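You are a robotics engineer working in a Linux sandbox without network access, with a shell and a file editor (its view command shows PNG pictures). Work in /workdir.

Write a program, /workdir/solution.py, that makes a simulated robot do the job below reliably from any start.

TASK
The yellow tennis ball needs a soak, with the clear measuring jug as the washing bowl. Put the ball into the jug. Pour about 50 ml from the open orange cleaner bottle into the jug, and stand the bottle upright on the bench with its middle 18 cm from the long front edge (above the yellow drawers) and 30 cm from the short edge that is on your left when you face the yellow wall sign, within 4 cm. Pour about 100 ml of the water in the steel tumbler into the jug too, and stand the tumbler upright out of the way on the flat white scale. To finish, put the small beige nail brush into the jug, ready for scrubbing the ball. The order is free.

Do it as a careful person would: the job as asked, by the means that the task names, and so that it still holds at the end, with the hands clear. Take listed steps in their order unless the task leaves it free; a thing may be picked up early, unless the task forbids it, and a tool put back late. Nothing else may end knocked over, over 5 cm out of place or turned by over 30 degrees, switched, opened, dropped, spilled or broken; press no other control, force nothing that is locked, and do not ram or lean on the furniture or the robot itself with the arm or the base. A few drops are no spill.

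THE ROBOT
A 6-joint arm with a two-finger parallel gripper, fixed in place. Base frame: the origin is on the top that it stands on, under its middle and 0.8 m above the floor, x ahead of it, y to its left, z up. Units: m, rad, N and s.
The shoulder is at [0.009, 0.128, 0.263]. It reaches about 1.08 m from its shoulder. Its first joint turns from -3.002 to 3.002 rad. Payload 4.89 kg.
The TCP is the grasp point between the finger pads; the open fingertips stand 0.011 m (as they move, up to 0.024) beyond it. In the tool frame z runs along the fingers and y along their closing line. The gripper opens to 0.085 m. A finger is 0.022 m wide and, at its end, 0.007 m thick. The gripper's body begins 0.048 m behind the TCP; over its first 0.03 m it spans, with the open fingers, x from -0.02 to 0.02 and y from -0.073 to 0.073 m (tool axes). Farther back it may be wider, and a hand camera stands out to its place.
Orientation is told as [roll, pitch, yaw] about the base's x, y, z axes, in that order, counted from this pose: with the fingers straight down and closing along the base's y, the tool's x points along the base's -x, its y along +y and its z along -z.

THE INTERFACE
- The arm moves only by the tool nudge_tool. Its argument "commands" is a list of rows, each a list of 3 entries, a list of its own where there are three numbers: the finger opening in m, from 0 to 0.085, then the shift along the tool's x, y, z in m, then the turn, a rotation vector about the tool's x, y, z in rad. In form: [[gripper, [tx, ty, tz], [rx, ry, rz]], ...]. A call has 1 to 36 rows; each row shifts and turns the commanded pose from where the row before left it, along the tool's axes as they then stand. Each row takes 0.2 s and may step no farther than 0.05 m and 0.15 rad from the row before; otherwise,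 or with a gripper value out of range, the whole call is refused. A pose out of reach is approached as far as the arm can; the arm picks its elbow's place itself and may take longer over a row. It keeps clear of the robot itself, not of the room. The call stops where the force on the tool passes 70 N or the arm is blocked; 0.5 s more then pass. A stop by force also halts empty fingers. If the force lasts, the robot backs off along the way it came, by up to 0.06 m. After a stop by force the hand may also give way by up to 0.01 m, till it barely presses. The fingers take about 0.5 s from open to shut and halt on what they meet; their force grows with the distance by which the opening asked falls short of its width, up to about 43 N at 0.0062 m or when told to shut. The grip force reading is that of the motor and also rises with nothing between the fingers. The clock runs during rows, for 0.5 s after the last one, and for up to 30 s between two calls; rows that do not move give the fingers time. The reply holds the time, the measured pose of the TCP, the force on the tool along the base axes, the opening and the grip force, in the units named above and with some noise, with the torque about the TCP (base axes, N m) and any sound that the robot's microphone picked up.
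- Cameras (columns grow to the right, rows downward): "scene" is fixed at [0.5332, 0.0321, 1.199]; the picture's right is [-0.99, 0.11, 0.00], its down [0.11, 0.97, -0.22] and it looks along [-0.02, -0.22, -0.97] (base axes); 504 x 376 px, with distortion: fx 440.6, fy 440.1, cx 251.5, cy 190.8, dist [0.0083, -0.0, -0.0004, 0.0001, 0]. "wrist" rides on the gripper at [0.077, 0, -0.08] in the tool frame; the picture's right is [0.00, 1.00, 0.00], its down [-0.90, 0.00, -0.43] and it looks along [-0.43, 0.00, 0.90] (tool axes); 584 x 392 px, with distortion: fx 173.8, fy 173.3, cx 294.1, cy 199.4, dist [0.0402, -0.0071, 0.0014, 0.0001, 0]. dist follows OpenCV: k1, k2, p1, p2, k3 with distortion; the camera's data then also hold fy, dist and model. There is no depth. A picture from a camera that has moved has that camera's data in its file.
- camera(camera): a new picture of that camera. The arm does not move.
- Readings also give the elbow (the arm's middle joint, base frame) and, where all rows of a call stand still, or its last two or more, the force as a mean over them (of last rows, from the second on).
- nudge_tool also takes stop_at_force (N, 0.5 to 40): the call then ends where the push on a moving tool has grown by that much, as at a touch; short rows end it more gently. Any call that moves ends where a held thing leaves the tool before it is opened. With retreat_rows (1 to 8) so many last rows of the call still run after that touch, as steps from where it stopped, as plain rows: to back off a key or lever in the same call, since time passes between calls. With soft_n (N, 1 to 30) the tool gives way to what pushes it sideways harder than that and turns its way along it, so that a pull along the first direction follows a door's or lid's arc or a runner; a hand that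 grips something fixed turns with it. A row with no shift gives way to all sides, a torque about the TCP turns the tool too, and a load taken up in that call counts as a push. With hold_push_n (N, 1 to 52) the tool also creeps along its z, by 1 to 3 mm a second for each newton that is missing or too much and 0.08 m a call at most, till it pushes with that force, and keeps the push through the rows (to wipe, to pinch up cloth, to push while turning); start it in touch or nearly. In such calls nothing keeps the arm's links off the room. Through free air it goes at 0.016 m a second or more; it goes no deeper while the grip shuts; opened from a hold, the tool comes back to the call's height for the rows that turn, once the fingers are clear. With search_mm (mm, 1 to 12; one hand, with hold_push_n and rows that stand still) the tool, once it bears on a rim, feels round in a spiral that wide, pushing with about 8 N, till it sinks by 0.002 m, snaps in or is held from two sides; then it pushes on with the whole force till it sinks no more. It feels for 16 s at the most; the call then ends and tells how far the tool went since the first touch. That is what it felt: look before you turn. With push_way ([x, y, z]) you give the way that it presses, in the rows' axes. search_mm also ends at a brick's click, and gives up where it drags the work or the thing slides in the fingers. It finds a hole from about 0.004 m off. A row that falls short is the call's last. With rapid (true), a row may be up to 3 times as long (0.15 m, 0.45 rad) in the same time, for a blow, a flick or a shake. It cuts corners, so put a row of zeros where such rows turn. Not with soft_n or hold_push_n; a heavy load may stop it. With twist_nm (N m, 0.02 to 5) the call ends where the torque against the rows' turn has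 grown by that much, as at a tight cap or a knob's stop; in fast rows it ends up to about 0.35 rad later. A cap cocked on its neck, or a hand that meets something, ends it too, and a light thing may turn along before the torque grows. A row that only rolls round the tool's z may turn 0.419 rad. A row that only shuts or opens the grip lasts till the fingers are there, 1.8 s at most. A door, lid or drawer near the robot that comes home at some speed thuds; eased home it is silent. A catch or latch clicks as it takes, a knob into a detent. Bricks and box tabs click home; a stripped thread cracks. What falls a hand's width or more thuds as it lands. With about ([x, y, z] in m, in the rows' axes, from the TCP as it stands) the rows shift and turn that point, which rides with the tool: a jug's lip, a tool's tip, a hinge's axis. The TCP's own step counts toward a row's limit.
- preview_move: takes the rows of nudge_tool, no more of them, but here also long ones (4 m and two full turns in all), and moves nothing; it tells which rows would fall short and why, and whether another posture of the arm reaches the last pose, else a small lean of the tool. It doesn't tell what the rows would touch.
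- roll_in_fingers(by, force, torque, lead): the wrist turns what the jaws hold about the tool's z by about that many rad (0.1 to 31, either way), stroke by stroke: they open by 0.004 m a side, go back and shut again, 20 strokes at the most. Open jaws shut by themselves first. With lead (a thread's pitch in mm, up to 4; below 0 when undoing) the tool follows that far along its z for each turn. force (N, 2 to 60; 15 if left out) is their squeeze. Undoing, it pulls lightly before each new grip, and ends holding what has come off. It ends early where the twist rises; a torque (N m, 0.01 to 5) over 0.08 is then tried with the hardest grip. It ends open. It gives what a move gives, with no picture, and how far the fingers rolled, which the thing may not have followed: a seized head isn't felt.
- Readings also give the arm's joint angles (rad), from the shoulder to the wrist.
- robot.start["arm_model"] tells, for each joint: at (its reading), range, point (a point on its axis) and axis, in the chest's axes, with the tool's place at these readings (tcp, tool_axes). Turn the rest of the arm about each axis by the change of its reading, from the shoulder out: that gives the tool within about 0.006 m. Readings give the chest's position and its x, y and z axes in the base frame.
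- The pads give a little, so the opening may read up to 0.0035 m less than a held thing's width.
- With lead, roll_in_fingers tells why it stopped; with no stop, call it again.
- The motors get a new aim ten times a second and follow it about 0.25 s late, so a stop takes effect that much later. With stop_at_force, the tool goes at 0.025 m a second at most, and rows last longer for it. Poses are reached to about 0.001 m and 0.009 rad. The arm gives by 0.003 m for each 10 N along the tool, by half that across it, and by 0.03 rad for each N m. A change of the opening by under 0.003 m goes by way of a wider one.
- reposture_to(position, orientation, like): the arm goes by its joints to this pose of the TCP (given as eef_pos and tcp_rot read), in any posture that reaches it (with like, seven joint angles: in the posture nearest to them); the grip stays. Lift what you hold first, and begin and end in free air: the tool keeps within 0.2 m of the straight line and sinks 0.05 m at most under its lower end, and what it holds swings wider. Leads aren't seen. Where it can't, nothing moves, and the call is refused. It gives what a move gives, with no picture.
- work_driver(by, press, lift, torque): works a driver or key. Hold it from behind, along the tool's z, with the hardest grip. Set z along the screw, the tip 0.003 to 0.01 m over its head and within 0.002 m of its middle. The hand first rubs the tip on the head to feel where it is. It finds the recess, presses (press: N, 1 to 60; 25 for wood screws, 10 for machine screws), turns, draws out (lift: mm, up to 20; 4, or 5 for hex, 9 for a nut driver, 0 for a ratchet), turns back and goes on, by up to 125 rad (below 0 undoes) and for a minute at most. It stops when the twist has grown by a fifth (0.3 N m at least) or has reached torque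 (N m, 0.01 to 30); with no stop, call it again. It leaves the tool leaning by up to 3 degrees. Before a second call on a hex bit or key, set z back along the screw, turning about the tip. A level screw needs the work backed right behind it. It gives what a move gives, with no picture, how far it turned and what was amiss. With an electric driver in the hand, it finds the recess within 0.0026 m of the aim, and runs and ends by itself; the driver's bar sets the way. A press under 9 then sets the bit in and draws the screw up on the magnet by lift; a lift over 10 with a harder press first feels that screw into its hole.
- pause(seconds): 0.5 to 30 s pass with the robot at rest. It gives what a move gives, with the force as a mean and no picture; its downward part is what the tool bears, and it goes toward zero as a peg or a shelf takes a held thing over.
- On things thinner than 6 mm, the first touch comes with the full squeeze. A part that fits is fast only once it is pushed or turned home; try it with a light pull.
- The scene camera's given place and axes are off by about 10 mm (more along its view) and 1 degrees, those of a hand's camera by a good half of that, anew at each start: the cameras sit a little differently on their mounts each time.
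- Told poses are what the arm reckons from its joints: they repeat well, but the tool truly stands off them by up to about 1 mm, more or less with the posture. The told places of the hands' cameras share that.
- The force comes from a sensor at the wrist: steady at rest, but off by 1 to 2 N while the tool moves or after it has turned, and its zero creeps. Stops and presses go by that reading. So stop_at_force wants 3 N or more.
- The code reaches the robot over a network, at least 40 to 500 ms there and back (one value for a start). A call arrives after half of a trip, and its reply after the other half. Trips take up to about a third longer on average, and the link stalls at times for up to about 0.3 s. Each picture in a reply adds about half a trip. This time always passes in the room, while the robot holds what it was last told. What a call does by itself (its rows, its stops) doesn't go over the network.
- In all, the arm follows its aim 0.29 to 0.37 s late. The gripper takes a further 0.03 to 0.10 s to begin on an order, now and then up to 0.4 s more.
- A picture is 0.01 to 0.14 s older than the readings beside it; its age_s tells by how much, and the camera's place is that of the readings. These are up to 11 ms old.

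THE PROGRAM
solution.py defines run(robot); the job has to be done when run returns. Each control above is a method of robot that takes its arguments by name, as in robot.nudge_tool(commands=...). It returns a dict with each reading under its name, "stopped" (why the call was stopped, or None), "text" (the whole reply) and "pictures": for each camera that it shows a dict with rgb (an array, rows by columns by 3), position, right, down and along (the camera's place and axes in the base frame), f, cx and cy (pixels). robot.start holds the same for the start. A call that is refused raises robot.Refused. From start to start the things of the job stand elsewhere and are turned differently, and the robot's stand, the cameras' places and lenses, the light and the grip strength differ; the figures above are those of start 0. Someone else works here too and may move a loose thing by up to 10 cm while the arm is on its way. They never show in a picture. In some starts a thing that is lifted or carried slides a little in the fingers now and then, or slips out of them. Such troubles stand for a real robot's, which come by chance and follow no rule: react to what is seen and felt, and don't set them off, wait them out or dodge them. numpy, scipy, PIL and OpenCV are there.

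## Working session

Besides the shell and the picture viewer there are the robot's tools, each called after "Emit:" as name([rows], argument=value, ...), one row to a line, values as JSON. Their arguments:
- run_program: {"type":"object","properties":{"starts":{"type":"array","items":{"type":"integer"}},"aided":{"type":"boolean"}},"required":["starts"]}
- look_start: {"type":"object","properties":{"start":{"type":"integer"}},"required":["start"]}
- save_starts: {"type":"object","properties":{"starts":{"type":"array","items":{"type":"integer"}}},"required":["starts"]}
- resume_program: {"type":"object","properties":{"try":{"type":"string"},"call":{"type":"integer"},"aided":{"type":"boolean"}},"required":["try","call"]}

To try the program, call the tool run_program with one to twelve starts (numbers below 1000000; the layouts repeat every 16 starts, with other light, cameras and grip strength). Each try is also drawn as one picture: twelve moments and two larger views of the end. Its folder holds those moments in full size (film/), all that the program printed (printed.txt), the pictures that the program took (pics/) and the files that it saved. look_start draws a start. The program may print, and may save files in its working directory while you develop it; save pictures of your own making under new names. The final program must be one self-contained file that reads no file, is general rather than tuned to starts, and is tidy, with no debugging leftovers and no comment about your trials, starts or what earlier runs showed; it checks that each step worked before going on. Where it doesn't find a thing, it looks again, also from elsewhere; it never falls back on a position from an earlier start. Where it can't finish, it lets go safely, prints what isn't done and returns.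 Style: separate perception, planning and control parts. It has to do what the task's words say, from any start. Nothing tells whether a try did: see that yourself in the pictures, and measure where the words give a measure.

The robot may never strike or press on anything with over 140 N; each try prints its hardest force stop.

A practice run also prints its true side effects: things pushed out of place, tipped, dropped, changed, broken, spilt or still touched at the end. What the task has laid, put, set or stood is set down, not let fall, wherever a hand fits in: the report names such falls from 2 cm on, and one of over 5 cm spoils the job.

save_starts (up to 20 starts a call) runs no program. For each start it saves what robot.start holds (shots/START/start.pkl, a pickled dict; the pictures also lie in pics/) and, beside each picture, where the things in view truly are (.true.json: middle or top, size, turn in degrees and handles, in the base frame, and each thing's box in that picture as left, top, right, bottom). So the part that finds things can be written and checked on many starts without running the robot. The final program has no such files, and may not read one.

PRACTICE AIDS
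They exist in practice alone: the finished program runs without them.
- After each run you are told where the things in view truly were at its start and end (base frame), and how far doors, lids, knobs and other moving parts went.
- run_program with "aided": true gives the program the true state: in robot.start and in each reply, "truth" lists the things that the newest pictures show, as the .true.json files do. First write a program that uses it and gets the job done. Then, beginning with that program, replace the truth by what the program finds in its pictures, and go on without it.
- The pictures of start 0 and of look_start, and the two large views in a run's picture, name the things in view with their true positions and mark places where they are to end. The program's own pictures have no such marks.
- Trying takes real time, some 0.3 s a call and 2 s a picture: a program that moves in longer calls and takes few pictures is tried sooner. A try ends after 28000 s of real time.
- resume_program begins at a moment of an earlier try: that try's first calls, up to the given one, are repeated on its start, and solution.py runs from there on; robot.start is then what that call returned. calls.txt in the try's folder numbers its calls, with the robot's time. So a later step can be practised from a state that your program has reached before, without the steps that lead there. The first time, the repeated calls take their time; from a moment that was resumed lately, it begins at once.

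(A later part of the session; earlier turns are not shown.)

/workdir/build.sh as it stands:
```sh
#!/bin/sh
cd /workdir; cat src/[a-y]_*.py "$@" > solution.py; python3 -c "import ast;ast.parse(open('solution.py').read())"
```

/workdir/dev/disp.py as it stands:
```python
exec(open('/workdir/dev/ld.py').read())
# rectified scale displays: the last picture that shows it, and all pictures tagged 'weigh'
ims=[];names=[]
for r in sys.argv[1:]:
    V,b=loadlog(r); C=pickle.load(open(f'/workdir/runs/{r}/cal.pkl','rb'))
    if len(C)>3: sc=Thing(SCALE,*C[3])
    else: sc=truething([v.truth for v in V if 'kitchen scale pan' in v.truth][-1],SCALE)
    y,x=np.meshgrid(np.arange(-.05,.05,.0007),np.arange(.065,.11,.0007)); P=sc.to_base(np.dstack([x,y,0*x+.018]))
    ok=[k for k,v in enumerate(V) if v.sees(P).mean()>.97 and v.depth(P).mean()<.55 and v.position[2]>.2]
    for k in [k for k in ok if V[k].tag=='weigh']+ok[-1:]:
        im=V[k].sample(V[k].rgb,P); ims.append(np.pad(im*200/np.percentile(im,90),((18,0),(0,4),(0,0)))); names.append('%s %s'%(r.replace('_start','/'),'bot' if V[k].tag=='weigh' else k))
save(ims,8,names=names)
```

Emit:
run_program(starts=[7,9,13])

```text
start 7: the program ran to its end; ended at 955 s after 439 calls; force stops 0; side effects: none; picture: runs/037_start7/film.png
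truly, at the start (base frame, m): tennis ball middle [0.618, 0.057, 0.033], turned 105.0 degrees; measuring jug middle [0.776, -0.036, 0.073], turned -76.0 degrees; cleaner bottle middle [0.584, -0.083, 0.124], turned -177.0 degrees; cleaning bench top top [0.58, -0.24, 0.0], turned 90.0 degrees; steel tumbler middle [0.33, -0.041, 0.053], turned -42.0 degrees; kitchen scale pan top [0.4, -0.518, 0.018], turned -180.0 degrees; nail brush middle [0.474, -0.046, 0.017], turned 125.0 degrees
truly, at the end (base frame, m): tennis ball middle [0.772, -0.021, 0.037], turned 105.0 degrees; measuring jug middle [0.776, -0.036, 0.073], turned -76.0 degrees; cleaner bottle middle [0.975, -0.045, 0.124], turned 56.0 degrees; cleaning bench top top [0.58, -0.24, 0.0], turned 90.0 degrees; steel tumbler middle [0.403, -0.514, 0.071], turned 38.0 degrees; kitchen scale pan top [0.4, -0.518, 0.018], turned 180.0 degrees; nail brush middle [0.772, -0.024, 0.087], turned 150.0 degrees; kitchen scale tare button middle [0.345, -0.414, 0.019], slid to -0.0 (shut 0.0, open 0.002); kitchen scale middle [0.4, -0.5, 0.009], turned 180.0 degrees; short two and a half kilo dumbbell middle [0.28, -0.26, 0.059], turned -180.0 degrees; spray bottle trigger middle [0.72, -0.483, 0.225], turned to -0.0 degrees (shut 0.0, open 20.0); dial middle [0.08, -0.53, 0.048], turned to 0.0 degrees (shut 0.0, open 355.0); short five kilo dumbbell middle [0.52, -0.26, 0.073], turned -180.0 degrees; kitchen timer middle [0.08, -0.53, 0.017], turned -180.0 degrees
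truly, parts that move: kitchen scale tare button slides from 0 (shut) to 2 (open) mm: -0 at the start, -0 to -0 on the way, -0 at the end; bench wipes pack lid turns from 0 (shut) to 150 (open) degrees: -0 at the start, -0 to -0 on the way, -0 at the end; spray bottle trigger turns from 0 (shut) to 20 (open) degrees: -0 at the start, -0 to -0 on the way, -0 at the end; middle bench drawer slides from 0 (shut) to 360 (open) mm: 0 at the start, 0 to 0 on the way, 0 at the end; left bench drawer slides from 0 (shut) to 360 (open) mm: 0 at the start, 0 to 0 on the way, 0 at the end; dial turns from 0 (shut) to 355 (open) degrees: 0 at the start, 0 to 0 on the way, 0 at the end
Trying again, since the bottle does not show where it was.
Poured about 52 ml of cleaner.
Poured about 95 ml of water.
Trying again, since the brush does not show where it was.
Trying again, since the brush does not show where it was.
Trying again, since the brush slipped out of the fingers.
The job is done.

start 9: the program ran to its end; ended at 962 s after 478 calls; force stops 0; side effects: none; picture: runs/037_start9/film.png
truly, at the start (base frame, m): tennis ball middle [0.528, 0.101, 0.033], turned 157.0 degrees; measuring jug middle [0.77, -0.035, 0.073], turned 90.0 degrees; cleaner bottle middle [0.6, -0.08, 0.124], turned 90.0 degrees; cleaning bench top top [0.58, -0.24, 0.0], turned 90.0 degrees; steel tumbler middle [0.279, 0.051, 0.053], turned 126.0 degrees; kitchen scale pan top [0.4, -0.518, 0.018], turned -180.0 degrees; nail brush middle [0.506, -0.028, 0.017], turned -143.0 degrees; short two and a half kilo dumbbell middle [0.28, -0.26, 0.059], turned -180.0 degrees; short five kilo dumbbell middle [0.52, -0.26, 0.073], turned -180.0 degrees; kitchen scale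 tare button middle [0.345, -0.414, 0.019], slid to -0.0 (shut 0.0, open 0.002); spray bottle trigger middle [0.72, -0.483, 0.225], turned to -0.0 degrees (shut 0.0, open 20.0)
truly, at the end (base frame, m): tennis ball middle [0.77, -0.05, 0.037], turned 157.0 degrees; measuring jug middle [0.77, -0.035, 0.073], turned 90.0 degrees; cleaner bottle middle [0.98, -0.044, 0.124], turned -121.0 degrees; cleaning bench top top [0.58, -0.24, 0.0], turned 90.0 degrees; steel tumbler middle [0.401, -0.515, 0.071], turned -164.0 degrees; kitchen scale pan top [0.4, -0.518, 0.018], turned -180.0 degrees; nail brush middle [0.771, -0.05, 0.087], turned -140.0 degrees; kitchen scale tare button middle [0.345, -0.414, 0.019], slid to -0.0 (shut 0.0, open 0.002); kitchen scale middle [0.4, -0.5, 0.009], turned -180.0 degrees; short two and a half kilo dumbbell middle [0.28, -0.26, 0.059], turned -180.0 degrees; short five kilo dumbbell middle [0.52, -0.26, 0.073], turned -180.0 degrees; dial middle [0.08, -0.53, 0.048], turned to 0.0 degrees (shut 0.0, open 355.0)
truly, parts that move: kitchen scale tare button slides from 0 (shut) to 2 (open) mm: -0 at the start, -0 to -0 on the way, -0 at the end; spray bottle trigger turns from 0 (shut) to 20 (open) degrees: -0 at the start, -0 to -0 on the way, -0 at the end; dial turns from 0 (shut) to 355 (open) degrees: 0 at the start, 0 to 0 on the way, 0 at the end; bench wipes pack lid turns from 0 (shut) to 150 (open) degrees: -0 at the start, -0 to -0 on the way, -0 at the end
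Trying again, since the bottle has to be turned before it can be poured.
Trying again, since the bottle does not show where it was.
Poured about 56 ml of cleaner.
Trying again, since the bottle hangs by its end.
Poured about 95 ml of water.
Trying again, since the brush slipped out of the fingers.
Trying again, since the brush slipped out of the fingers.
The job is done.

start 13: the program ran to its end; ended at 680 s after 352 calls; force stops 0; side effects: none; picture: runs/037_start13/film.png
truly, at the start (base frame, m): tennis ball middle [0.6, 0.064, 0.033], turned 138.0 degrees; measuring jug middle [0.755, -0.046, 0.073], turned -93.0 degrees; cleaner bottle middle [0.6, -0.08, 0.124], turned 90.0 degrees; cleaning bench top top [0.58, -0.24, 0.0], turned 90.0 degrees; steel tumbler middle [0.298, -0.11, 0.053], turned -107.0 degrees; kitchen scale pan top [0.4, -0.518, 0.018], turned -180.0 degrees; nail brush middle [0.43, 0.078, 0.017], turned 47.0 degrees
truly, at the end (base frame, m): tennis ball middle [0.755, -0.032, 0.037], turned 138.0 degrees; measuring jug middle [0.755, -0.046, 0.073], turned -93.0 degrees; cleaner bottle middle [0.975, -0.044, 0.124], turned -124.0 degrees; cleaning bench top top [0.58, -0.24, 0.0], turned 90.0 degrees; steel tumbler middle [0.399, -0.515, 0.071], turned -108.0 degrees; kitchen scale pan top [0.4, -0.518, 0.018], turned -180.0 degrees; nail brush middle [0.755, -0.036, 0.087], turned 50.0 degrees; spray bottle trigger middle [0.72, -0.483, 0.225], turned to -0.0 degrees (shut 0.0, open 20.0); kitchen scale tare button middle [0.345, -0.414, 0.019], slid to -0.0 (shut 0.0, open 0.002); short five kilo dumbbell middle [0.52, -0.26, 0.073], turned -180.0 degrees; kitchen scale middle [0.4, -0.5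, 0.009], turned -180.0 degrees; short two and a half kilo dumbbell middle [0.28, -0.26, 0.059], turned -180.0 degrees; surface spray bottle middle [0.72, -0.52, 0.135], turned -90.0 degrees
truly, parts that move: kitchen scale tare button slides from 0 (shut) to 2 (open) mm: -0 at the start, -0 to -0 on the way, -0 at the end; bench wipes pack lid turns from 0 (shut) to 150 (open) degrees: -0 at the start, -0 to -0 on the way, -0 at the end; spray bottle trigger turns from 0 (shut) to 20 (open) degrees: -0 at the start, -0 to -0 on the way, -0 at the end; dial turns from 0 (shut) to 355 (open) degrees: 0 at the start, 0 to 0 on the way, 0 at the end
Trying again, since the bottle has to be turned before it can be poured.
Poured about 49 ml of cleaner.
Poured about 99 ml of water.
The job is done.
```

```bash
cd /workdir && for s in 7 9 13; do echo == $s; grep -E "grasp|width|PRINT|set_down|felt|heard|STOPPED|found (bottle|brush)|touch" runs/037_start$s/notes.txt | grep -v "touch stopped in row [0-9]*: the force on the tool changed by as much as was aske \[.*\] \[.*\]XX" | sed 's/stopped in row [0-9]*: the force on the tool changed by as much as was aske//' | grep -v " touch " | cut -c1-130; done; python3 dev/disp.py 037_start7 037_start9 037_start13
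```

```text
== 7
 44.3 c22 #11 found bottle [583.8 -82.5] 4.96 0.485 11
 44.3 c22 #11 found brush [485.1 -61. ] 126 0.352 11
 44.3 c22 #11 grasp bottle [201.  52.   0.] [ 10.    0.9 148. ]
 60.7 c25 #12 PRINT Trying again, since the bottle does not show where it was.
 77.1 c36 #18 found bottle [583. -82.] 2.44 0.397 5
 77.1 c36 #18 grasp bottle [182.4  58.    0. ] [  3.    0.1 148. ]
 99.8 c46 #22 width 0.0612 32.2
393.8 c185 #86 PRINT Poured about 52 ml of cleaner.
393.8 c185 #86 set_down [250.   57.4   0. ] [ 0.  0. -0.] z 169
428.4 c198 #89 felt 1.17
439.6 c204 #92 grasp bottle [250.  58.   0.] [  1.    2.8 148. ]
461.9 c214 #96 width 0.0612 32.1
470.3 c217 #97 set_down [60. 58.  0.] [0. 0. 0.] z 148
510.1 c230 #100 felt 1.52
524.6 c238 #104 grasp tumbler [150.  35.   0.] [ 0.  0. 77.]
548.2 c248 #108 width 0.0664 30.1
647.2 c294 #128 PRINT Poured about 95 ml of water.
655.2 c298 #130 set_down [230.   34.6   0. ] [0. 0. 0.] z 94.8
681.4 c308 #133 felt -0.175
692.0 c313 #135 grasp ball [210.   0.   0.] [ 0.  0. 35.]
716.2 c323 #139 width 0.0533 7.3
748.6 c337 #143 grasp brush [126.1   0.    0. ] [ 0.  0. 32.]
756.4 c340 #144 PRINT Trying again, since the brush does not show where it was.
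777.5 c354 #152 found brush [474.3 -45.1] 125 0.713 5
777.5 c354 #152 grasp brush [125.   0.   0.] [ 0.  0. 32.]
800.4 c364 #156 PRINT Trying again, since the brush does not show where it was.
821.7 c378 #164 found brush [380.3 -52.4] 122 0.717 5
821.7 c378 #164 grasp brush [122.3   0.    0. ] [ 0.  0. 32.]
843.7 c388 #168 width 0.036 31.7
854.0 c391 #168 STOPPED stopped in row 9: the held thing left the tool; the commanded pose is  [512.2 -52.9 219.3] [-0.9 -0.9 -0.1
854.0 c391 #168 heard: thud
855.9 c392 #168 PRINT Trying again, since the brush slipped out of the fingers.
884.5 c409 #176 found brush [438. -54.] 155 0.721 5
884.5 c409 #176 grasp brush [154.6   0.    0. ] [ 0.  0. 32.]
906.7 c419 #180 width 0.0356 31.7
954.4 c439 #188 PRINT The job is done.
== 9
 45.7 c23 #11 found bottle [599.9 -79.6] 89.1 0.448 11
 45.7 c23 #11 found brush [507.2 -28. ] 36.4 0.614 11
 45.7 c23 #11 grasp bottle [285.1  52.    0. ] [  0.2  10.  148. ]
 73.6 c33 #15 width 0.0621 28.7
 81.3 c37 #17 PRINT Trying again, since the bottle has to be turned before it can be poured.
 84.3 c38 #17 set_down [270.   52.7   0. ] [0. 0. 0.] z 153
103.5 c48 #20 felt 1.94
110.2 c50 #20 grasp bottle [270.  58.   0.] [  0.   3. 148.]
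114.0 c53 #21 PRINT Trying again, since the bottle does not show where it was.
128.3 c64 #27 found bottle [599.7 -79.6] 85.3 0.364 5
128.3 c64 #27 grasp bottle [265.3  58.    0. ] [  0.2   3.  148. ]
148.0 c74 #31 width 0.0612 28.1
409.8 c213 #95 PRINT Poured about 56 ml of cleaner.
409.8 c213 #95 set_down [250.   54.2   0. ] [ 0.  0. -0.] z 165
439.0 c225 #98 felt 1.63
449.1 c231 #101 grasp bottle [250.  58.   0.] [  1.    2.8 148. ]
468.7 c241 #105 width 0.0612 29
476.3 c244 #106 PRINT Trying again, since the bottle hangs by its end.
479.0 c245 #106 set_down [250.  58.   0.] [0. 0. 0.] z 165
501.4 c252 #106 felt 71.9
508.1 c254 #106 grasp bottle [250.  58.   0.] [  1.    2.8 148. ]
525.9 c264 #110 width 0.0612 28.5
533.7 c267 #111 set_down [60. 58.  0.] [0. 0. 0.] z 147
570.9 c280 #114 felt 1.41
583.9 c288 #118 grasp tumbler [160.  35.   0.] [ 0.  0. 77.]
605.1 c298 #122 width 0.0664 26.8
694.1 c344 #142 PRINT Poured about 95 ml of water.
701.2 c348 #144 set_down [230.   34.2   0. ] [0. 0. 0.] z 95.2
724.7 c358 #147 felt -0.0426
734.1 c363 #149 grasp ball [230.   0.   0.] [ 0.  0. 35.]
756.1 c373 #153 width 0.0531 6.8
787.5 c387 #157 grasp brush [216.4   0.    0. ] [ 0.  0. 32.]
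807.3 c397 #161 width 0.0357 28.7
813.5 c399 #161 STOPPED stopped in row 12: the held thing left the tool; the commanded pose is [506.  -27.  154.5] [ 1.  -0.3  0. 
815.2 c400 #161 PRINT Trying again, since the brush slipped out of the fingers.
841.5 c417 #169 found brush [528.  -12.6] 39.1 0.742 5
841.5 c417 #169 grasp brush [219.1   0.    0. ] [ 0.  0. 32.]
860.4 c427 #173 width 0.0357 28.3
867.4 c429 #173 STOPPED stopped in row 16: the held thing left the tool; the commanded pose is [526.9 -11.9 195.7] [ 0.   0.4 -0.1
867.4 c429 #173 heard: thud
869.1 c430 #173 PRINT Trying again, since the brush slipped out of the fingers.
895.0 c447 #181 found brush [510.2 -28.8] 40.9 0.744 5
895.0 c447 #181 grasp brush [220.9   0.    0. ] [ 0.  0. 32.]
914.0 c457 #185 width 0.036 28.7
961.4 c478 #193 PRINT The job is done.
== 13
 36.8 c22 #11 found bottle [599.2 -80.5] 87.4 0.491 11
 36.8 c22 #11 found brush [429.5  78.2] 47.9 0.655 11
 36.8 c22 #11 grasp bottle [283.4  52.    0. ] [  0.5  10.  148. ]
 63.1 c32 #15 width 0.0624 37.1
 70.4 c36 #17 PRINT Trying again, since the bottle has to be turned before it can be poured.
 73.2 c37 #17 set_down [320.   52.3   0. ] [0. 0. 0.] z 147
 92.6 c47 #20 felt 2.05
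 99.1 c49 #20 grasp bottle [320.  58.   0.] [ -2.3   1.9 148. ]
115.6 c59 #24 width 0.0612 36.2
311.3 c170 #75 PRINT Poured about 49 ml of cleaner.
311.3 c170 #75 set_down [250.   55.6   0. ] [ 0.  0. -0.] z 166
338.0 c182 #78 felt 1.64
347.9 c188 #81 grasp bottle [250.  58.   0.] [  1.    2.8 148. ]
366.0 c198 #85 width 0.0612 36.5
373.4 c201 #86 set_down [60. 58.  0.] [0. 0. 0.] z 147
411.2 c215 #89 felt 1.71
423.6 c223 #93 grasp tumbler [240.  35.   0.] [ 0.  0. 77.]
446.2 c233 #97 width 0.066 35.6
534.8 c279 #117 PRINT Poured about 99 ml of water.
542.5 c283 #119 set_down [240.  35.   0.] [0. 0. 0.] z 96.8
563.5 c293 #122 felt 0.227
572.8 c298 #124 grasp ball [240.   0.   0.] [ 0.  0. 35.]
592.5 c308 #128 width 0.0528 8
621.1 c322 #132 grasp brush [227.9   0.    0. ] [ 0.  0. 32.]
639.7 c332 #136 width 0.0356 36.8
680.3 c352 #144 PRINT The job is done.
```

View /workdir/tmp/a.png

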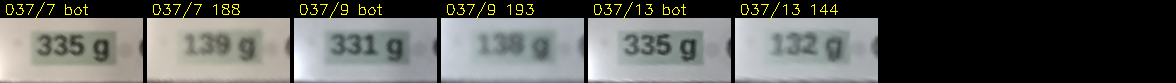

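```bash
cd /workdir && ./build.sh && awk 'length>100' src/*.py; python3 -m pyflakes solution.py 2>&1 | head; diff -r tmp/src_034 src; md5sum solution.py; cp -r src tmp/src_038
```

```text
python3.13: No module named pyflakes
diff -r tmp/src_034/g_plan.py src/g_plan.py
8a9
> TIGHT = 0.008  # with less clearance than this the hand goes slowly
169a171
>     skew: float = 0.0  # how far the shutting fingers have to turn the thing
173c175
< def stances(leans, cants=(0,), shorts=(0.0,)):
---
> def stances(leans, cants=(0,), shorts=(0.0,), skews=(0,)):
175,176c177,179
<     return tuple(Stance(lean, cant, short, 2e-4 * lean + 7e-4 * abs(cant) + 0.3 * abs(short))
<                  for lean, cant, short in product(leans, cants, shorts))
---
>     return tuple(Stance(lean, cant, short, skew,
>                         2e-4 * lean + 7e-4 * (abs(cant) + abs(skew)) + 0.3 * abs(short))
>                  for lean, cant, short, skew in product(leans, cants, shorts, skews))
186a190
>     last_resorts: tuple = ()  # stances for fully open fingers, where the others have no room
193c197,198
<                   Stance(52, short=0.01, cost=0.05))),
---
>                   Stance(52, short=0.01, cost=0.05),
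>                   *(Stance(52, short=0.01, skew=skew, cost=0.055) for skew in (16, -16)))),
197c202,203
<                 stances((0, 15, 30, 45, 58), (0, 12, -12, 24, -24), (0.0, 0.02, -0.02))),
---
>                 stances((0, 15, 30, 45, 58), (0, 12, -12, 24, -24), (0.0, 0.02, -0.02)),
>                 stances((0, 30, 45, 58), (0, 12, -12), (0.0, 0.02), (16, -16, 32, -32))),
359c365,366
<         return self.kinematics.unwound(Pose(place, heading, stance.lean * DEG, stance.cant * DEG))
---
>         return self.kinematics.unwound(
>             Pose(place, heading + stance.skew * DEG, stance.lean * DEG, stance.cant * DEG))
368c375
<         """A grasp, and the shifts from it to the points of its approach, the farthest first."""
---
>         """A grasp, the shifts from it to the points of its approach, and the opening for it."""
369a377,381
>         with suppress(NoRoom):
>             return self.grasp_among(grip.stances, grip.opening, thing, now)
>         return self.grasp_among(grip.last_resorts, FULL_OPENING, thing, now)
> 
>     def grasp_among(self, choice, opening, thing, now):
372c384
<         for heading, stance in product(headings, grip.stances):
---
>         for heading, stance in product(headings, choice):
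376,378c388,390
<         grasp, *approach = self.best(options, self.body(grip.opening), [thing.kind],
<                                      f"take the {thing.kind.name}")
<         return grasp, [pose.position - grasp.position for pose in approach[:len(APPROACH)]]
---
>         grasp, *way = self.best(options, self.body(opening), [thing.kind],
>                                 f"take the {thing.kind.name}")
>         return grasp, [pose.position - grasp.position for pose in way[:len(APPROACH)]], opening
diff -r tmp/src_034/h_ctrl.py src/h_ctrl.py
143,144c143,145
<         for path in planner.route(self.pose, goal, planner.body(self.width, self.load)):
<             self.follow(path, CARRY if self.load else FREE)
---
>         body, pace = planner.body(self.width, self.load), CARRY if self.load else FREE
>         for path in planner.route(self.pose, goal, body):
>             self.follow(path, GENTLE if planner.clearance(path, body) < TIGHT else pace)
diff -r tmp/src_034/k_job.py src/k_job.py
29c29
<         hand, grip = self.hand, GRIPS[kind]
---
>         hand = self.hand
33,34c33,34
<         grasp, approach = self.planner.grasp(self.scout.where(kind), hand.pose)
<         hand.opening = grip.opening
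---
>         grasp, approach, opening = self.planner.grasp(self.scout.where(kind), hand.pose)
>         hand.opening = opening
39c39
<             hand.set_opening(grip.opening)
---
>             hand.set_opening(opening)
57c57
<             if hand.move(aim.shifted(shift), GENTLE, touch=7 if shift[2] < 0.05 else None):
---
>             if hand.move(aim.shifted(shift), GENTLE, touch=7):
fe87b8f4fbb15b2ddd9190913c588ba3  solution.py
```

Emit:
run_program(starts=[112,113,114,115,116,117,118,119,120,121,122,123])

```text
start 112: the program ran to its end; ended at 826 s after 392 calls; force stops 0; side effects: none; picture: runs/038_start112/film.png
truly, at the start (base frame, m): tennis ball middle [0.648, 0.029, 0.033], turned 97.0 degrees; measuring jug middle [0.77, -0.035, 0.073], turned 90.0 degrees; cleaner bottle middle [0.6, -0.08, 0.124], turned 90.0 degrees; cleaning bench top top [0.58, -0.24, 0.0], turned 90.0 degrees; steel tumbler middle [0.375, 0.022, 0.053], turned -170.0 degrees; kitchen scale pan top [0.4, -0.518, 0.018], turned -180.0 degrees; nail brush middle [0.505, -0.083, 0.017], turned 105.0 degrees
truly, at the end (base frame, m): tennis ball middle [0.767, -0.065, 0.037], turned 103.0 degrees; measuring jug middle [0.77, -0.035, 0.073], turned 90.0 degrees; cleaner bottle middle [0.975, -0.042, 0.124], turned -117.0 degrees; cleaning bench top top [0.58, -0.24, 0.0], turned 90.0 degrees; steel tumbler middle [0.402, -0.513, 0.071], turned -30.0 degrees; kitchen scale pan top [0.4, -0.518, 0.018], turned -180.0 degrees; nail brush middle [0.771, -0.047, 0.085], turned 70.0 degrees; spray bottle trigger middle [0.72, -0.483, 0.225], turned to -0.0 degrees (shut 0.0, open 20.0); kitchen scale tare button middle [0.345, -0.414,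 0.019], slid to -0.0 (shut 0.0, open 0.002); short five kilo dumbbell middle [0.52, -0.26, 0.073], turned -180.0 degrees; kitchen scale middle [0.4, -0.5, 0.009], turned -180.0 degrees; short two and a half kilo dumbbell middle [0.28, -0.26, 0.059], turned -180.0 degrees; surface spray bottle middle [0.72, -0.52, 0.135], turned -90.0 degrees
truly, parts that move: kitchen scale tare button slides from 0 (shut) to 2 (open) mm: -0 at the start, -0 to -0 on the way, -0 at the end; bench wipes pack lid turns from 0 (shut) to 150 (open) degrees: -0 at the start, -0 to -0 on the way, -0 at the end; dial turns from 0 (shut) to 355 (open) degrees: 0 at the start, 0 to 0 on the way, 0 at the end; spray bottle trigger turns from 0 (shut) to 20 (open) degrees: -0 at the start, -0 to -0 on the way, -0 at the end; middle bench drawer slides from 0 (shut) to 360 (open) mm: 0 at the start, 0 to 0 on the way, 0 at the end
Trying again, since the jug does not show where it was.
Trying again, since the bottle has slid in the fingers.
Poured about 52 ml of cleaner.
Poured about 99 ml of water.
Trying again, since the brush slipped out of the fingers.
The job is done.

start 113: the program ran to its end; ended at 541 s after 293 calls; force stops 0; side effects: none; picture: runs/038_start113/film.png
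truly, at the start (base frame, m): tennis ball middle [0.411, 0.503, 0.033], turned 145.0 degrees; measuring jug middle [0.569, 0.519, 0.073], turned 135.0 degrees; cleaner bottle middle [0.467, 0.375, 0.124], turned 102.0 degrees; cleaning bench top top [0.58, 0.24, 0.0], turned 135.0 degrees; steel tumbler middle [0.226, 0.237, 0.053], turned -175.0 degrees; kitchen scale pan top [0.649, -0.083, 0.018], turned -135.0 degrees; nail brush middle [0.313, 0.445, 0.017], turned 79.0 degrees
truly, at the end (base frame, m): tennis ball middle [0.584, 0.51, 0.037], turned 144.0 degrees; measuring jug middle [0.569, 0.519, 0.073], turned 135.0 degrees; cleaner bottle middle [0.722, 0.663, 0.124], turned 162.0 degrees; cleaning bench top top [0.58, 0.24, 0.0], turned 135.0 degrees; steel tumbler middle [0.648, -0.085, 0.071], turned 114.0 degrees; kitchen scale pan top [0.649, -0.083, 0.018], turned -135.0 degrees; nail brush middle [0.593, 0.506, 0.086], turned 76.0 degrees; kitchen scale tare button middle [0.537, -0.049, 0.019], slid to -0.0 (shut 0.0, open 0.002); kitchen scale middle [0.636, -0.071, 0.009], turned -135.0 degrees; short two and a half kilo dumbbell middle [0.382, 0.014, 0.059], turned -135.0 degrees; dial middle [0.431, -0.318, 0.048], turned to 0.0 degrees (shut 0.0, open 355.0); short five kilo dumbbell middle [0.552, 0.184, 0.073], turned -135.0 degrees; kitchen timer middle [0.431, -0.318, 0.017], turned -135.0 degrees
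truly, parts that move: bench wipes pack lid turns from 0 (shut) to 150 (open) degrees: -0 at the start, -0 to -0 on the way, -0 at the end; kitchen scale tare button slides from 0 (shut) to 2 (open) mm: -0 at the start, -0 to -0 on the way, -0 at the end; spray bottle trigger turns from 0 (shut) to 20 (open) degrees: -0 at the start, -0 to -0 on the way, -0 at the end; middle bench drawer slides from 0 (shut) to 360 (open) mm: 0 at the start, 0 to 0 on the way, 0 at the end; left bench drawer slides from 0 (shut) to 360 (open) mm: 0 at the start, 0 to 0 on the way, 0 at the end; right bench drawer slides from 0 (shut) to 360 (open) mm: 0 at the start, 0 to 0 on the way, 0 at the end; dial turns from 0 (shut) to 355 (open) degrees: 0 at the start, 0 to 0 on the way, 0 at the end
Poured about 50 ml of cleaner.
Poured about 94 ml of water.
The job is done.

start 114: the program ran to its end; ended at 604 s after 294 calls; force stops 0; side effects: none; picture: runs/038_start114/film.png
truly, at the start (base frame, m): tennis ball middle [0.576, 0.041, 0.033], turned -76.0 degrees; measuring jug middle [0.72, -0.035, 0.073], turned 90.0 degrees; cleaner bottle middle [0.544, -0.066, 0.124], turned 35.0 degrees; cleaning bench top top [0.53, -0.24, 0.0], turned 90.0 degrees; steel tumbler middle [0.371, 0.016, 0.053], turned -174.0 degrees; kitchen scale pan top [0.35, -0.518, 0.018], turned -180.0 degrees; nail brush middle [0.422, -0.098, 0.017], turned 20.0 degrees; spray bottle trigger middle [0.67, -0.483, 0.225], turned to -0.0 degrees (shut 0.0, open 20.0); short five kilo dumbbell middle [0.47, -0.26, 0.073], turned -180.0 degrees; surface spray bottle middle [0.67, -0.52, 0.135], turned -90.0 degrees; short two and a half kilo dumbbell middle [0.23, -0.26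, 0.059], turned -180.0 degrees; kitchen scale tare button middle [0.295, -0.414, 0.019], slid to -0.0 (shut 0.0, open 0.002); sponge middle [0.7, -0.38, 0.016]; drawn wet wipe middle [0.693, -0.226, 0.013], its own corners [[0.71, -0.233, 0.0], [0.683, -0.197, 0.001], [0.708, -0.276, 0.002], [0.747, -0.239, 0.0]], 19% lying open
truly, at the end (base frame, m): tennis ball middle [0.713, -0.062, 0.037], turned -71.0 degrees; measuring jug middle [0.72, -0.035, 0.073], turned 90.0 degrees; cleaner bottle middle [0.922, -0.045, 0.124], turned -105.0 degrees; cleaning bench top top [0.53, -0.24, 0.0], turned 90.0 degrees; steel tumbler middle [0.351, -0.514, 0.071], turned -50.0 degrees; kitchen scale pan top [0.35, -0.518, 0.018], turned -180.0 degrees; nail brush middle [0.716, -0.038, 0.087], turned 12.0 degrees; spray bottle trigger middle [0.67, -0.483, 0.225], turned to -0.0 degrees (shut 0.0, open 20.0); kitchen scale tare button middle [0.295, -0.414, 0.019], slid to -0.0 (shut 0.0, open 0.002); short five kilo dumbbell middle [0.47, -0.26, 0.073], turned -180.0 degrees; kitchen scale middle [0.35, -0.5, 0.009], turned -180.0 degrees; short two and a half kilo dumbbell middle [0.23, -0.26, 0.059], turned -180.0 degrees; surface spray bottle middle [0.67, -0.52, 0.135], turned -90.0 degrees
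truly, parts that move: spray bottle trigger turns from 0 (shut) to 20 (open) degrees: -0 at the start, -0 to -0 on the way, -0 at the end; kitchen scale tare button slides from 0 (shut) to 2 (open) mm: -0 at the start, -0 to -0 on the way, -0 at the end; middle bench drawer slides from 0 (shut) to 360 (open) mm: 0 at the start, 0 to 0 on the way, 0 at the end; left bench drawer slides from 0 (shut) to 360 (open) mm: 0 at the start, 0 to 0 on the way, 0 at the end; dial turns from 0 (shut) to 355 (open) degrees: 0 at the start, 0 to 0 on the way, 0 at the end
Poured about 48 ml of cleaner.
Poured about 94 ml of water.
The job is done.

start 115: the program ran to its end; ended at 746 s after 361 calls; force stops 0; side effects: none; picture: runs/038_start115/film.png
truly, at the start (base frame, m): tennis ball middle [0.524, 0.03, 0.033], turned -57.0 degrees; measuring jug middle [0.768, -0.033, 0.073], turned -94.0 degrees; cleaner bottle middle [0.611, -0.071, 0.124], turned 12.0 degrees; cleaning bench top top [0.58, -0.24, 0.0], turned 90.0 degrees; steel tumbler middle [0.282, 0.054, 0.053], turned 116.0 degrees; kitchen scale pan top [0.4, -0.518, 0.018], turned -180.0 degrees; nail brush middle [0.477, -0.103, 0.017], turned 6.0 degrees
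truly, at the end (base frame, m): tennis ball middle [0.759, -0.03, 0.037], turned -51.0 degrees; measuring jug middle [0.768, -0.033, 0.073], turned -94.0 degrees; cleaner bottle middle [0.976, -0.042, 0.124], turned -125.0 degrees; cleaning bench top top [0.58, -0.24, 0.0], turned 90.0 degrees; steel tumbler middle [0.401, -0.515, 0.071], turned -174.0 degrees; kitchen scale pan top [0.4, -0.518, 0.018], turned -180.0 degrees; nail brush middle [0.765, -0.005, 0.082], turned 5.0 degrees; kitchen scale tare button middle [0.345, -0.414, 0.019], slid to -0.0 (shut 0.0, open 0.002); kitchen scale middle [0.4, -0.5, 0.009], turned -180.0 degrees; short two and a half kilo dumbbell middle [0.28, -0.26, 0.059], turned -180.0 degrees; dial middle [0.08, -0.53, 0.048], turned to 0.0 degrees (shut 0.0, open 355.0); short five kilo dumbbell middle [0.52, -0.26, 0.073], turned -180.0 degrees
truly, parts that move: kitchen scale tare button slides from 0 (shut) to 2 (open) mm: -0 at the start, -0 to -0 on the way, -0 at the end; dial turns from 0 (shut) to 355 (open) degrees: 0 at the start, 0 to 0 on the way, 0 at the end; bench wipes pack lid turns from 0 (shut) to 150 (open) degrees: -0 at the start, -0 to -0 on the way, -0 at the end; spray bottle trigger turns from 0 (shut) to 20 (open) degrees: -0 at the start, -0 to -0 on the way, -0 at the end
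Poured about 51 ml of cleaner.
Poured about 99 ml of water.
The job is done.

start 116: the program ran to its end; ended at 888 s after 410 calls; force stops 0; side effects: none; picture: runs/038_start116/film.png
truly, at the start (base frame, m): tennis ball middle [0.591, 0.075, 0.033], turned 47.0 degrees; measuring jug middle [0.77, -0.035, 0.073], turned 90.0 degrees; cleaner bottle middle [0.593, -0.068, 0.124], turned 17.0 degrees; cleaning bench top top [0.58, -0.24, 0.0], turned 90.0 degrees; steel tumbler middle [0.476, -0.078, 0.053], turned 102.0 degrees; kitchen scale pan top [0.4, -0.518, 0.018], turned -180.0 degrees; nail brush middle [0.269, 0.066, 0.017], turned -52.0 degrees
truly, at the end (base frame, m): tennis ball middle [0.762, -0.04, 0.037], turned 45.0 degrees; measuring jug middle [0.77, -0.035, 0.073], turned 90.0 degrees; cleaner bottle middle [0.977, -0.042, 0.124], turned -115.0 degrees; cleaning bench top top [0.58, -0.24, 0.0], turned 90.0 degrees; steel tumbler middle [0.401, -0.517, 0.071], turned 95.0 degrees; kitchen scale pan top [0.4, -0.518, 0.018], turned -180.0 degrees; nail brush middle [0.772, -0.052, 0.086], turned -56.0 degrees; kitchen scale tare button middle [0.345, -0.414, 0.019], slid to -0.0 (shut 0.0, open 0.002); kitchen scale middle [0.4, -0.5, 0.009], turned -180.0 degrees; short two and a half kilo dumbbell middle [0.28, -0.26, 0.059], turned -180.0 degrees; short five kilo dumbbell middle [0.52, -0.26, 0.073], turned -180.0 degrees; dial middle [0.08, -0.53, 0.048], turned to 0.0 degrees (shut 0.0, open 355.0)
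truly, parts that move: kitchen scale tare button slides from 0 (shut) to 2 (open) mm: -0 at the start, -0 to -0 on the way, -0 at the end; bench wipes pack lid turns from 0 (shut) to 150 (open) degrees: -0 at the start, -0 to -0 on the way, -0 at the end; spray bottle trigger turns from 0 (shut) to 20 (open) degrees: -0 at the start, -0 to -0 on the way, -0 at the end; dial turns from 0 (shut) to 355 (open) degrees: 0 at the start, 0 to 0 on the way, 0 at the end; right bench drawer slides from 0 (shut) to 360 (open) mm: 0 at the start, 0 to 0 on the way, 0 at the end; middle bench drawer slides from 0 (shut) to 360 (open) mm: 0 at the start, 0 to 0 on the way, 0 at the end
Trying again, since the cleaner does not show in the bottle.
Poured about 47 ml of cleaner.
Poured about 102 ml of water.
Trying again, since the scale does not show where it was.
Trying again, since the fingers missed the ball.
Trying again, since the brush does not show where it was.
The job is done.

start 117: the program ran to its end; ended at 755 s after 376 calls; force stops 0; side effects: none; picture: runs/038_start117/film.png
truly, at the start (base frame, m): tennis ball middle [0.812, 0.104, 0.033], turned -92.0 degrees; measuring jug middle [0.77, -0.035, 0.073], turned 90.0 degrees; cleaner bottle middle [0.583, -0.069, 0.124], turned 118.0 degrees; cleaning bench top top [0.58, -0.24, 0.0], turned 90.0 degrees; steel tumbler middle [0.429, 0.036, 0.053], turned 85.0 degrees; kitchen scale pan top [0.4, -0.518, 0.018], turned -180.0 degrees; nail brush middle [0.276, 0.051, 0.017], turned 47.0 degrees; short five kilo dumbbell middle [0.52, -0.26, 0.073], turned -180.0 degrees
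truly, at the end (base frame, m): tennis ball middle [0.76, -0.062, 0.037], turned -80.0 degrees; measuring jug middle [0.77, -0.035, 0.073], turned 90.0 degrees; cleaner bottle middle [0.977, -0.041, 0.124], turned -120.0 degrees; cleaning bench top top [0.58, -0.24, 0.0], turned 90.0 degrees; steel tumbler middle [0.402, -0.515, 0.071], turned -115.0 degrees; kitchen scale pan top [0.4, -0.518, 0.018], turned -180.0 degrees; nail brush middle [0.775, -0.048, 0.085], turned 50.0 degrees; kitchen scale tare button middle [0.345, -0.414, 0.019], slid to -0.0 (shut 0.0, open 0.002); kitchen scale middle [0.4, -0.5, 0.009], turned -180.0 degrees; short two and a half kilo dumbbell middle [0.28, -0.26, 0.059], turned -180.0 degrees; short five kilo dumbbell middle [0.52, -0.26, 0.073], turned -180.0 degrees; dial middle [0.08, -0.53, 0.048], turned to 0.0 degrees (shut 0.0, open 355.0)
truly, parts that move: kitchen scale tare button slides from 0 (shut) to 2 (open) mm: -0 at the start, -0 to -0 on the way, -0 at the end; bench wipes pack lid turns from 0 (shut) to 150 (open) degrees: -0 at the start, -0 to -0 on the way, -0 at the end; spray bottle trigger turns from 0 (shut) to 20 (open) degrees: -0 at the start, -0 to -0 on the way, -0 at the end; dial turns from 0 (shut) to 355 (open) degrees: 0 at the start, 0 to 0 on the way, 0 at the end; left bench drawer slides from 0 (shut) to 360 (open) mm: 0 at the start, 0 to 0 on the way, 0 at the end; middle bench drawer slides from 0 (shut) to 360 (open) mm: 0 at the start, 0 to 0 on the way, 0 at the end; right bench drawer slides from 0 (shut) to 360 (open) mm: 0 at the start, 0 to 0 on the way, 0 at the end
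Trying again, since the cleaner does not show in the bottle.
Poured about 55 ml of cleaner.
Poured about 97 ml of water.
The job is done.

start 118: the program ran to its end; ended at 828 s after 375 calls; force stops 0; side effects: none; picture: runs/038_start118/film.png
truly, at the start (base frame, m): tennis ball middle [0.599, 0.073, 0.033], turned -124.0 degrees; measuring jug middle [0.77, -0.035, 0.073], turned 90.0 degrees; cleaner bottle middle [0.588, -0.053, 0.124], turned -149.0 degrees; cleaning bench top top [0.58, -0.24, 0.0], turned 90.0 degrees; steel tumbler middle [0.458, -0.071, 0.053], turned 80.0 degrees; kitchen scale pan top [0.4, -0.518, 0.018], turned -180.0 degrees; nail brush middle [0.433, 0.113, 0.017], turned -153.0 degrees; short five kilo dumbbell middle [0.52, -0.26, 0.073], turned -180.0 degrees
truly, at the end (base frame, m): tennis ball middle [0.767, -0.046, 0.037], turned -125.0 degrees; measuring jug middle [0.77, -0.035, 0.073], turned 90.0 degrees; cleaner bottle middle [0.977, -0.042, 0.124], turned 64.0 degrees; cleaning bench top top [0.58, -0.24, 0.0], turned 90.0 degrees; steel tumbler middle [0.4, -0.515, 0.071], turned 80.0 degrees; kitchen scale pan top [0.4, -0.518, 0.018], turned -180.0 degrees; nail brush middle [0.764, -0.038, 0.086], turned -151.0 degrees; kitchen scale tare button middle [0.345, -0.414, 0.019], slid to -0.0 (shut 0.0, open 0.002); kitchen scale middle [0.4, -0.5, 0.009], turned -180.0 degrees; short two and a half kilo dumbbell middle [0.28, -0.26, 0.059], turned -180.0 degrees; spray bottle trigger middle [0.72, -0.483, 0.225], turned to -0.0 degrees (shut 0.0, open 20.0); short five kilo dumbbell middle [0.52, -0.26, 0.073], turned -180.0 degrees; dial middle [0.08, -0.53, 0.048], turned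 to 0.0 degrees (shut 0.0, open 355.0)
truly, parts that move: kitchen scale tare button slides from 0 (shut) to 2 (open) mm: -0 at the start, -0 to -0 on the way, -0 at the end; dial turns from 0 (shut) to 355 (open) degrees: 0 at the start, 0 to 0 on the way, 0 at the end; bench wipes pack lid turns from 0 (shut) to 150 (open) degrees: -0 at the start, -0 to -0 on the way, -0 at the end; spray bottle trigger turns from 0 (shut) to 20 (open) degrees: -0 at the start, -0 to -0 on the way, -0 at the end; middle bench drawer slides from 0 (shut) to 360 (open) mm: 0 at the start, 0 to 0 on the way, 0 at the end; left bench drawer slides from 0 (shut) to 360 (open) mm: 0 at the start, 0 to 0 on the way, 0 at the end; right bench drawer slides from 0 (shut) to 360 (open) mm: 0 at the start, 0 to 0 on the way, 0 at the end
Trying again, since the cleaner does not show in the bottle.
Poured about 57 ml of cleaner.
Poured about 98 ml of water.
The job is done.

start 119: the program ran to its end; ended at 671 s after 344 calls; force stops 0; side effects: none; picture: runs/038_start119/film.png
truly, at the start (base frame, m): tennis ball middle [0.618, 0.057, 0.033], turned 105.0 degrees; measuring jug middle [0.776, -0.036, 0.073], turned -76.0 degrees; cleaner bottle middle [0.584, -0.083, 0.124], turned -177.0 degrees; cleaning bench top top [0.58, -0.24, 0.0], turned 90.0 degrees; steel tumbler middle [0.33, -0.041, 0.053], turned -42.0 degrees; kitchen scale pan top [0.4, -0.518, 0.018], turned -180.0 degrees; nail brush middle [0.474, -0.046, 0.017], turned 125.0 degrees; short five kilo dumbbell middle [0.52, -0.26, 0.073], turned -180.0 degrees; short two and a half kilo dumbbell middle [0.28, -0.26, 0.059], turned -180.0 degrees
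truly, at the end (base frame, m): tennis ball middle [0.772, -0.02, 0.037], turned 105.0 degrees; measuring jug middle [0.776, -0.036, 0.073], turned -76.0 degrees; cleaner bottle middle [0.978, -0.041, 0.124], turned 59.0 degrees; cleaning bench top top [0.58, -0.24, 0.0], turned 90.0 degrees; steel tumbler middle [0.402, -0.516, 0.071], turned 88.0 degrees; kitchen scale pan top [0.4, -0.518, 0.018], turned -180.0 degrees; nail brush middle [0.773, -0.021, 0.087], turned 130.0 degrees; kitchen scale tare button middle [0.345, -0.414, 0.019], slid to -0.0 (shut 0.0, open 0.002); kitchen scale middle [0.4, -0.5, 0.009], turned -180.0 degrees; short two and a half kilo dumbbell middle [0.28, -0.26, 0.059], turned -180.0 degrees; short five kilo dumbbell middle [0.52, -0.26, 0.073], turned -180.0 degrees; dial middle [0.08, -0.53, 0.048], turned to 0.0 degrees (shut 0.0, open 355.0)
truly, parts that move: kitchen scale tare button slides from 0 (shut) to 2 (open) mm: -0 at the start, -0 to -0 on the way, -0 at the end; dial turns from 0 (shut) to 355 (open) degrees: 0 at the start, 0 to 0 on the way, 0 at the end; bench wipes pack lid turns from 0 (shut) to 150 (open) degrees: -0 at the start, -0 to -0 on the way, -0 at the end; spray bottle trigger turns from 0 (shut) to 20 (open) degrees: -0 at the start, -0 to -0 on the way, -0 at the end; middle bench drawer slides from 0 (shut) to 360 (open) mm: 0 at the start, 0 to 0 on the way, 0 at the end; left bench drawer slides from 0 (shut) to 360 (open) mm: 0 at the start, 0 to 0 on the way, 0 at the end; right bench drawer slides from 0 (shut) to 360 (open) mm: 0 at the start, 0 to 0 on the way, 0 at the end
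Trying again, since the bottle does not show where it was.
Poured about 54 ml of cleaner.
Poured about 96 ml of water.
The job is done.

start 120: the program ran to its end; ended at 566 s after 293 calls; force stops 0; side effects: none; picture: runs/038_start120/film.png
truly, at the start (base frame, m): tennis ball middle [0.544, 0.101, 0.033], turned -47.0 degrees; measuring jug middle [0.72, -0.035, 0.073], turned 90.0 degrees; cleaner bottle middle [0.546, -0.091, 0.124], turned 106.0 degrees; cleaning bench top top [0.53, -0.24, 0.0], turned 90.0 degrees; steel tumbler middle [0.442, -0.05, 0.053], turned 162.0 degrees; kitchen scale pan top [0.35, -0.518, 0.018], turned -180.0 degrees; nail brush middle [0.256, 0.049, 0.017], turned -88.0 degrees; short two and a half kilo dumbbell middle [0.23, -0.26, 0.059], turned -180.0 degrees; kitchen scale tare button middle [0.295, -0.414, 0.019], slid to -0.0 (shut 0.0, open 0.002); short five kilo dumbbell middle [0.47, -0.26, 0.073], turned -180.0 degrees; kitchen scale middle [0.35, -0.5, 0.009], turned -180.0 degrees
truly, at the end (base frame, m): tennis ball middle [0.72, -0.067, 0.037], turned -40.0 degrees; measuring jug middle [0.72, -0.035, 0.073], turned 90.0 degrees; cleaner bottle middle [0.929, -0.044, 0.124], turned 58.0 degrees; cleaning bench top top [0.53, -0.24, 0.0], turned 90.0 degrees; steel tumbler middle [0.352, -0.515, 0.071], turned 161.0 degrees; kitchen scale pan top [0.35, -0.518, 0.018], turned -180.0 degrees; nail brush middle [0.721, -0.048, 0.084], turned -93.0 degrees; spray bottle trigger middle [0.67, -0.483, 0.225], turned to -0.0 degrees (shut 0.0, open 20.0); kitchen scale tare button middle [0.295, -0.414, 0.019], slid to -0.0 (shut 0.0, open 0.002); short five kilo dumbbell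 middle [0.47, -0.26, 0.073], turned -180.0 degrees; kitchen scale middle [0.35, -0.5, 0.009], turned -180.0 degrees; short two and a half kilo dumbbell middle [0.23, -0.26, 0.059], turned -180.0 degrees; surface spray bottle middle [0.67, -0.52, 0.135], turned -90.0 degrees
truly, parts that move: kitchen scale tare button slides from 0 (shut) to 2 (open) mm: -0 at the start, -0 to -0 on the way, -0 at the end; spray bottle trigger turns from 0 (shut) to 20 (open) degrees: -0 at the start, -0 to -0 on the way, -0 at the end; middle bench drawer slides from 0 (shut) to 360 (open) mm: 0 at the start, 0 to 0 on the way, 0 at the end; left bench drawer slides from 0 (shut) to 360 (open) mm: 0 at the start, 0 to 0 on the way, 0 at the end; right bench drawer slides from 0 (shut) to 360 (open) mm: 0 at the start, 0 to 0 on the way, 0 at the end; dial turns from 0 (shut) to 355 (open) degrees: 0 at the start, 0 to 0 on the way, 0 at the end; bench wipes pack lid turns from 0 (shut) to 150 (open) degrees: -0 at the start, -0 to -0 on the way, -0 at the end
Poured about 46 ml of cleaner.
Poured about 96 ml of water.
The job is done.

start 121: the program ran to its end; ended at 1269 s after 673 calls; force stops 0; side effects: none; picture: runs/038_start121/film.png
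truly, at the start (base frame, m): tennis ball middle [0.528, 0.101, 0.033], turned 157.0 degrees; measuring jug middle [0.77, -0.035, 0.073], turned 90.0 degrees; cleaner bottle middle [0.6, -0.08, 0.124], turned 90.0 degrees; cleaning bench top top [0.58, -0.24, 0.0], turned 90.0 degrees; steel tumbler middle [0.279, 0.051, 0.053], turned 126.0 degrees; kitchen scale pan top [0.4, -0.518, 0.018], turned -180.0 degrees; nail brush middle [0.506, -0.028, 0.017], turned -143.0 degrees; short two and a half kilo dumbbell middle [0.28, -0.26, 0.059], turned -180.0 degrees; kitchen scale tare button middle [0.345, -0.414, 0.019], slid to -0.0 (shut 0.0, open 0.002)
truly, at the end (base frame, m): tennis ball middle [0.773, -0.054, 0.037], turned 158.0 degrees; measuring jug middle [0.77, -0.035, 0.073], turned 90.0 degrees; cleaner bottle middle [0.977, -0.042, 0.124], turned -115.0 degrees; cleaning bench top top [0.58, -0.24, 0.0], turned 90.0 degrees; steel tumbler middle [0.402, -0.512, 0.071], turned -165.0 degrees; kitchen scale pan top [0.4, -0.518, 0.018], turned -180.0 degrees; nail brush middle [0.779, -0.061, 0.086], turned -139.0 degrees; kitchen scale tare button middle [0.345, -0.414, 0.019], slid to -0.0 (shut 0.0, open 0.002); kitchen scale middle [0.4, -0.5, 0.009], turned -180.0 degrees; short two and a half kilo dumbbell middle [0.28, -0.26, 0.059], turned -180.0 degrees; dial middle [0.08, -0.53, 0.048], turned to 0.0 degrees (shut 0.0, open 355.0); spray bottle trigger middle [0.72, -0.483, 0.225], turned to -0.0 degrees (shut 0.0, open 20.0); short five kilo dumbbell middle [0.52, -0.26, 0.073], turned -180.0 degrees; kitchen timer middle [0.08, -0.53, 0.017], turned -180.0 degrees
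truly, parts that move: kitchen scale tare button slides from 0 (shut) to 2 (open) mm: -0 at the start, -0 to -0 on the way, -0 at the end; dial turns from 0 (shut) to 355 (open) degrees: 0 at the start, 0 to 0 on the way, 0 at the end; bench wipes pack lid turns from 0 (shut) to 150 (open) degrees: -0 at the start, -0 to -0 on the way, -0 at the end; spray bottle trigger turns from 0 (shut) to 20 (open) degrees: -0 at the start, -0 to -0 on the way, -0 at the end; middle bench drawer slides from 0 (shut) to 360 (open) mm: 0 at the start, 0 to 0 on the way, 0 at the end; left bench drawer slides from 0 (shut) to 360 (open) mm: 0 at the start, 0 to 0 on the way, 0 at the end; right bench drawer slides from 0 (shut) to 360 (open) mm: 0 at the start, 0 to 0 on the way, 0 at the end
Trying again, since the cleaner cannot be gauged.
Trying again, since the cleaner does not show in the bottle.
Trying again, since the cleaner does not show in the bottle.
Poured about 47 ml of cleaner.
Poured about 96 ml of water.
Trying again, since stopped in row 9: the held thing left the tool; the commanded pose is now the measured one.
The job is done.

start 122: the program ran to its end; ended at 597 s after 308 calls; force stops 0; side effects: none; picture: runs/038_start122/film.png
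truly, at the start (base frame, m): tennis ball middle [0.601, 0.072, 0.033], turned -172.0 degrees; measuring jug middle [0.72, -0.035, 0.073], turned 90.0 degrees; cleaner bottle middle [0.55, -0.08, 0.124], turned 90.0 degrees; cleaning bench top top [0.53, -0.24, 0.0], turned 90.0 degrees; steel tumbler middle [0.344, 0.062, 0.053], turned 74.0 degrees; kitchen scale pan top [0.35, -0.518, 0.018], turned -180.0 degrees; nail brush middle [0.457, -0.098, 0.017], turned -86.0 degrees
truly, at the end (base frame, m): tennis ball middle [0.72, -0.051, 0.037], turned -172.0 degrees; measuring jug middle [0.72, -0.035, 0.073], turned 90.0 degrees; cleaner bottle middle [0.932, -0.04, 0.124], turned -116.0 degrees; cleaning bench top top [0.53, -0.24, 0.0], turned 90.0 degrees; steel tumbler middle [0.35, -0.516, 0.071], turned -156.0 degrees; kitchen scale pan top [0.35, -0.518, 0.018], turned 180.0 degrees; nail brush middle [0.722, -0.051, 0.087], turned -90.0 degrees; kitchen scale tare button middle [0.295, -0.414, 0.019], slid to -0.0 (shut 0.0, open 0.002); kitchen scale middle [0.35, -0.5, 0.009], turned 180.0 degrees; short two and a half kilo dumbbell middle [0.23, -0.26, 0.059], turned -180.0 degrees; short five kilo dumbbell middle [0.47, -0.26, 0.073], turned -180.0 degrees; dial middle [0.03, -0.53, 0.048], turned to 0.0 degrees (shut 0.0, open 355.0)
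truly, parts that move: kitchen scale tare button slides from 0 (shut) to 2 (open) mm: -0 at the start, -0 to -0 on the way, -0 at the end; spray bottle trigger turns from 0 (shut) to 20 (open) degrees: -0 at the start, -0 to -0 on the way, -0 at the end; middle bench drawer slides from 0 (shut) to 360 (open) mm: 0 at the start, 0 to 0 on the way, 0 at the end; dial turns from 0 (shut) to 355 (open) degrees: 0 at the start, 0 to 0 on the way, 0 at the end
Poured about 53 ml of cleaner.
Trying again, since the bottle does not show where it was.
Poured about 99 ml of water.
The job is done.

start 123: the program ran to its end; ended at 922 s after 451 calls; force stops 0; side effects: none; picture: runs/038_start123/film.png
truly, at the start (base frame, m): tennis ball middle [0.782, 0.11, 0.033], turned 16.0 degrees; measuring jug middle [0.771, -0.055, 0.073], turned 32.0 degrees; cleaner bottle middle [0.585, -0.08, 0.124], turned 104.0 degrees; cleaning bench top top [0.58, -0.24, 0.0], turned 90.0 degrees; steel tumbler middle [0.375, 0.047, 0.053], turned 173.0 degrees; kitchen scale pan top [0.4, -0.518, 0.018], turned -180.0 degrees; nail brush middle [0.601, 0.063, 0.017], turned 174.0 degrees; short five kilo dumbbell middle [0.52, -0.26, 0.073], turned -180.0 degrees
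truly, at the end (base frame, m): tennis ball middle [0.757, -0.062, 0.037], turned 16.0 degrees; measuring jug middle [0.771, -0.055, 0.073], turned 31.0 degrees; cleaner bottle middle [0.976, -0.043, 0.124], turned 64.0 degrees; cleaning bench top top [0.58, -0.24, 0.0], turned 90.0 degrees; steel tumbler middle [0.402, -0.514, 0.071], turned -45.0 degrees; kitchen scale pan top [0.4, -0.518, 0.018], turned -180.0 degrees; nail brush middle [0.759, -0.05, 0.086], turned 177.0 degrees; kitchen scale tare button middle [0.345, -0.414, 0.019], slid to -0.0 (shut 0.0, open 0.002); kitchen scale middle [0.4, -0.5, 0.009], turned -180.0 degrees; short two and a half kilo dumbbell middle [0.28, -0.26, 0.059], turned -180.0 degrees; short five kilo dumbbell middle [0.52, -0.26, 0.073], turned -180.0 degrees; dial middle [0.08, -0.53, 0.048], turned to 0.0 degrees (shut 0.0, open 355.0)
truly, parts that move: kitchen scale tare button slides from 0 (shut) to 2 (open) mm: -0 at the start, -0 to -0 on the way, -0 at the end; dial turns from 0 (shut) to 355 (open) degrees: 0 at the start, 0 to 0 on the way, 0 at the end; bench wipes pack lid turns from 0 (shut) to 150 (open) degrees: -0 at the start, -0 to -0 on the way, -0 at the end; spray bottle trigger turns from 0 (shut) to 20 (open) degrees: -0 at the start, -0 to -0 on the way, -0 at the end; middle bench drawer slides from 0 (shut) to 360 (open) mm: 0 at the start, 0 to 0 on the way, 0 at the end; left bench drawer slides from 0 (shut) to 360 (open) mm: 0 at the start, 0 to 0 on the way, 0 at the end; right bench drawer slides from 0 (shut) to 360 (open) mm: 0 at the start, 0 to 0 on the way, 0 at the end
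Trying again, since the jug does not show where it was.
Trying again, since the cleaner cannot be gauged.
Poured about 49 ml of cleaner.
Poured about 97 ml of water.
Trying again, since the brush does not show where it was.
The job is done.
```

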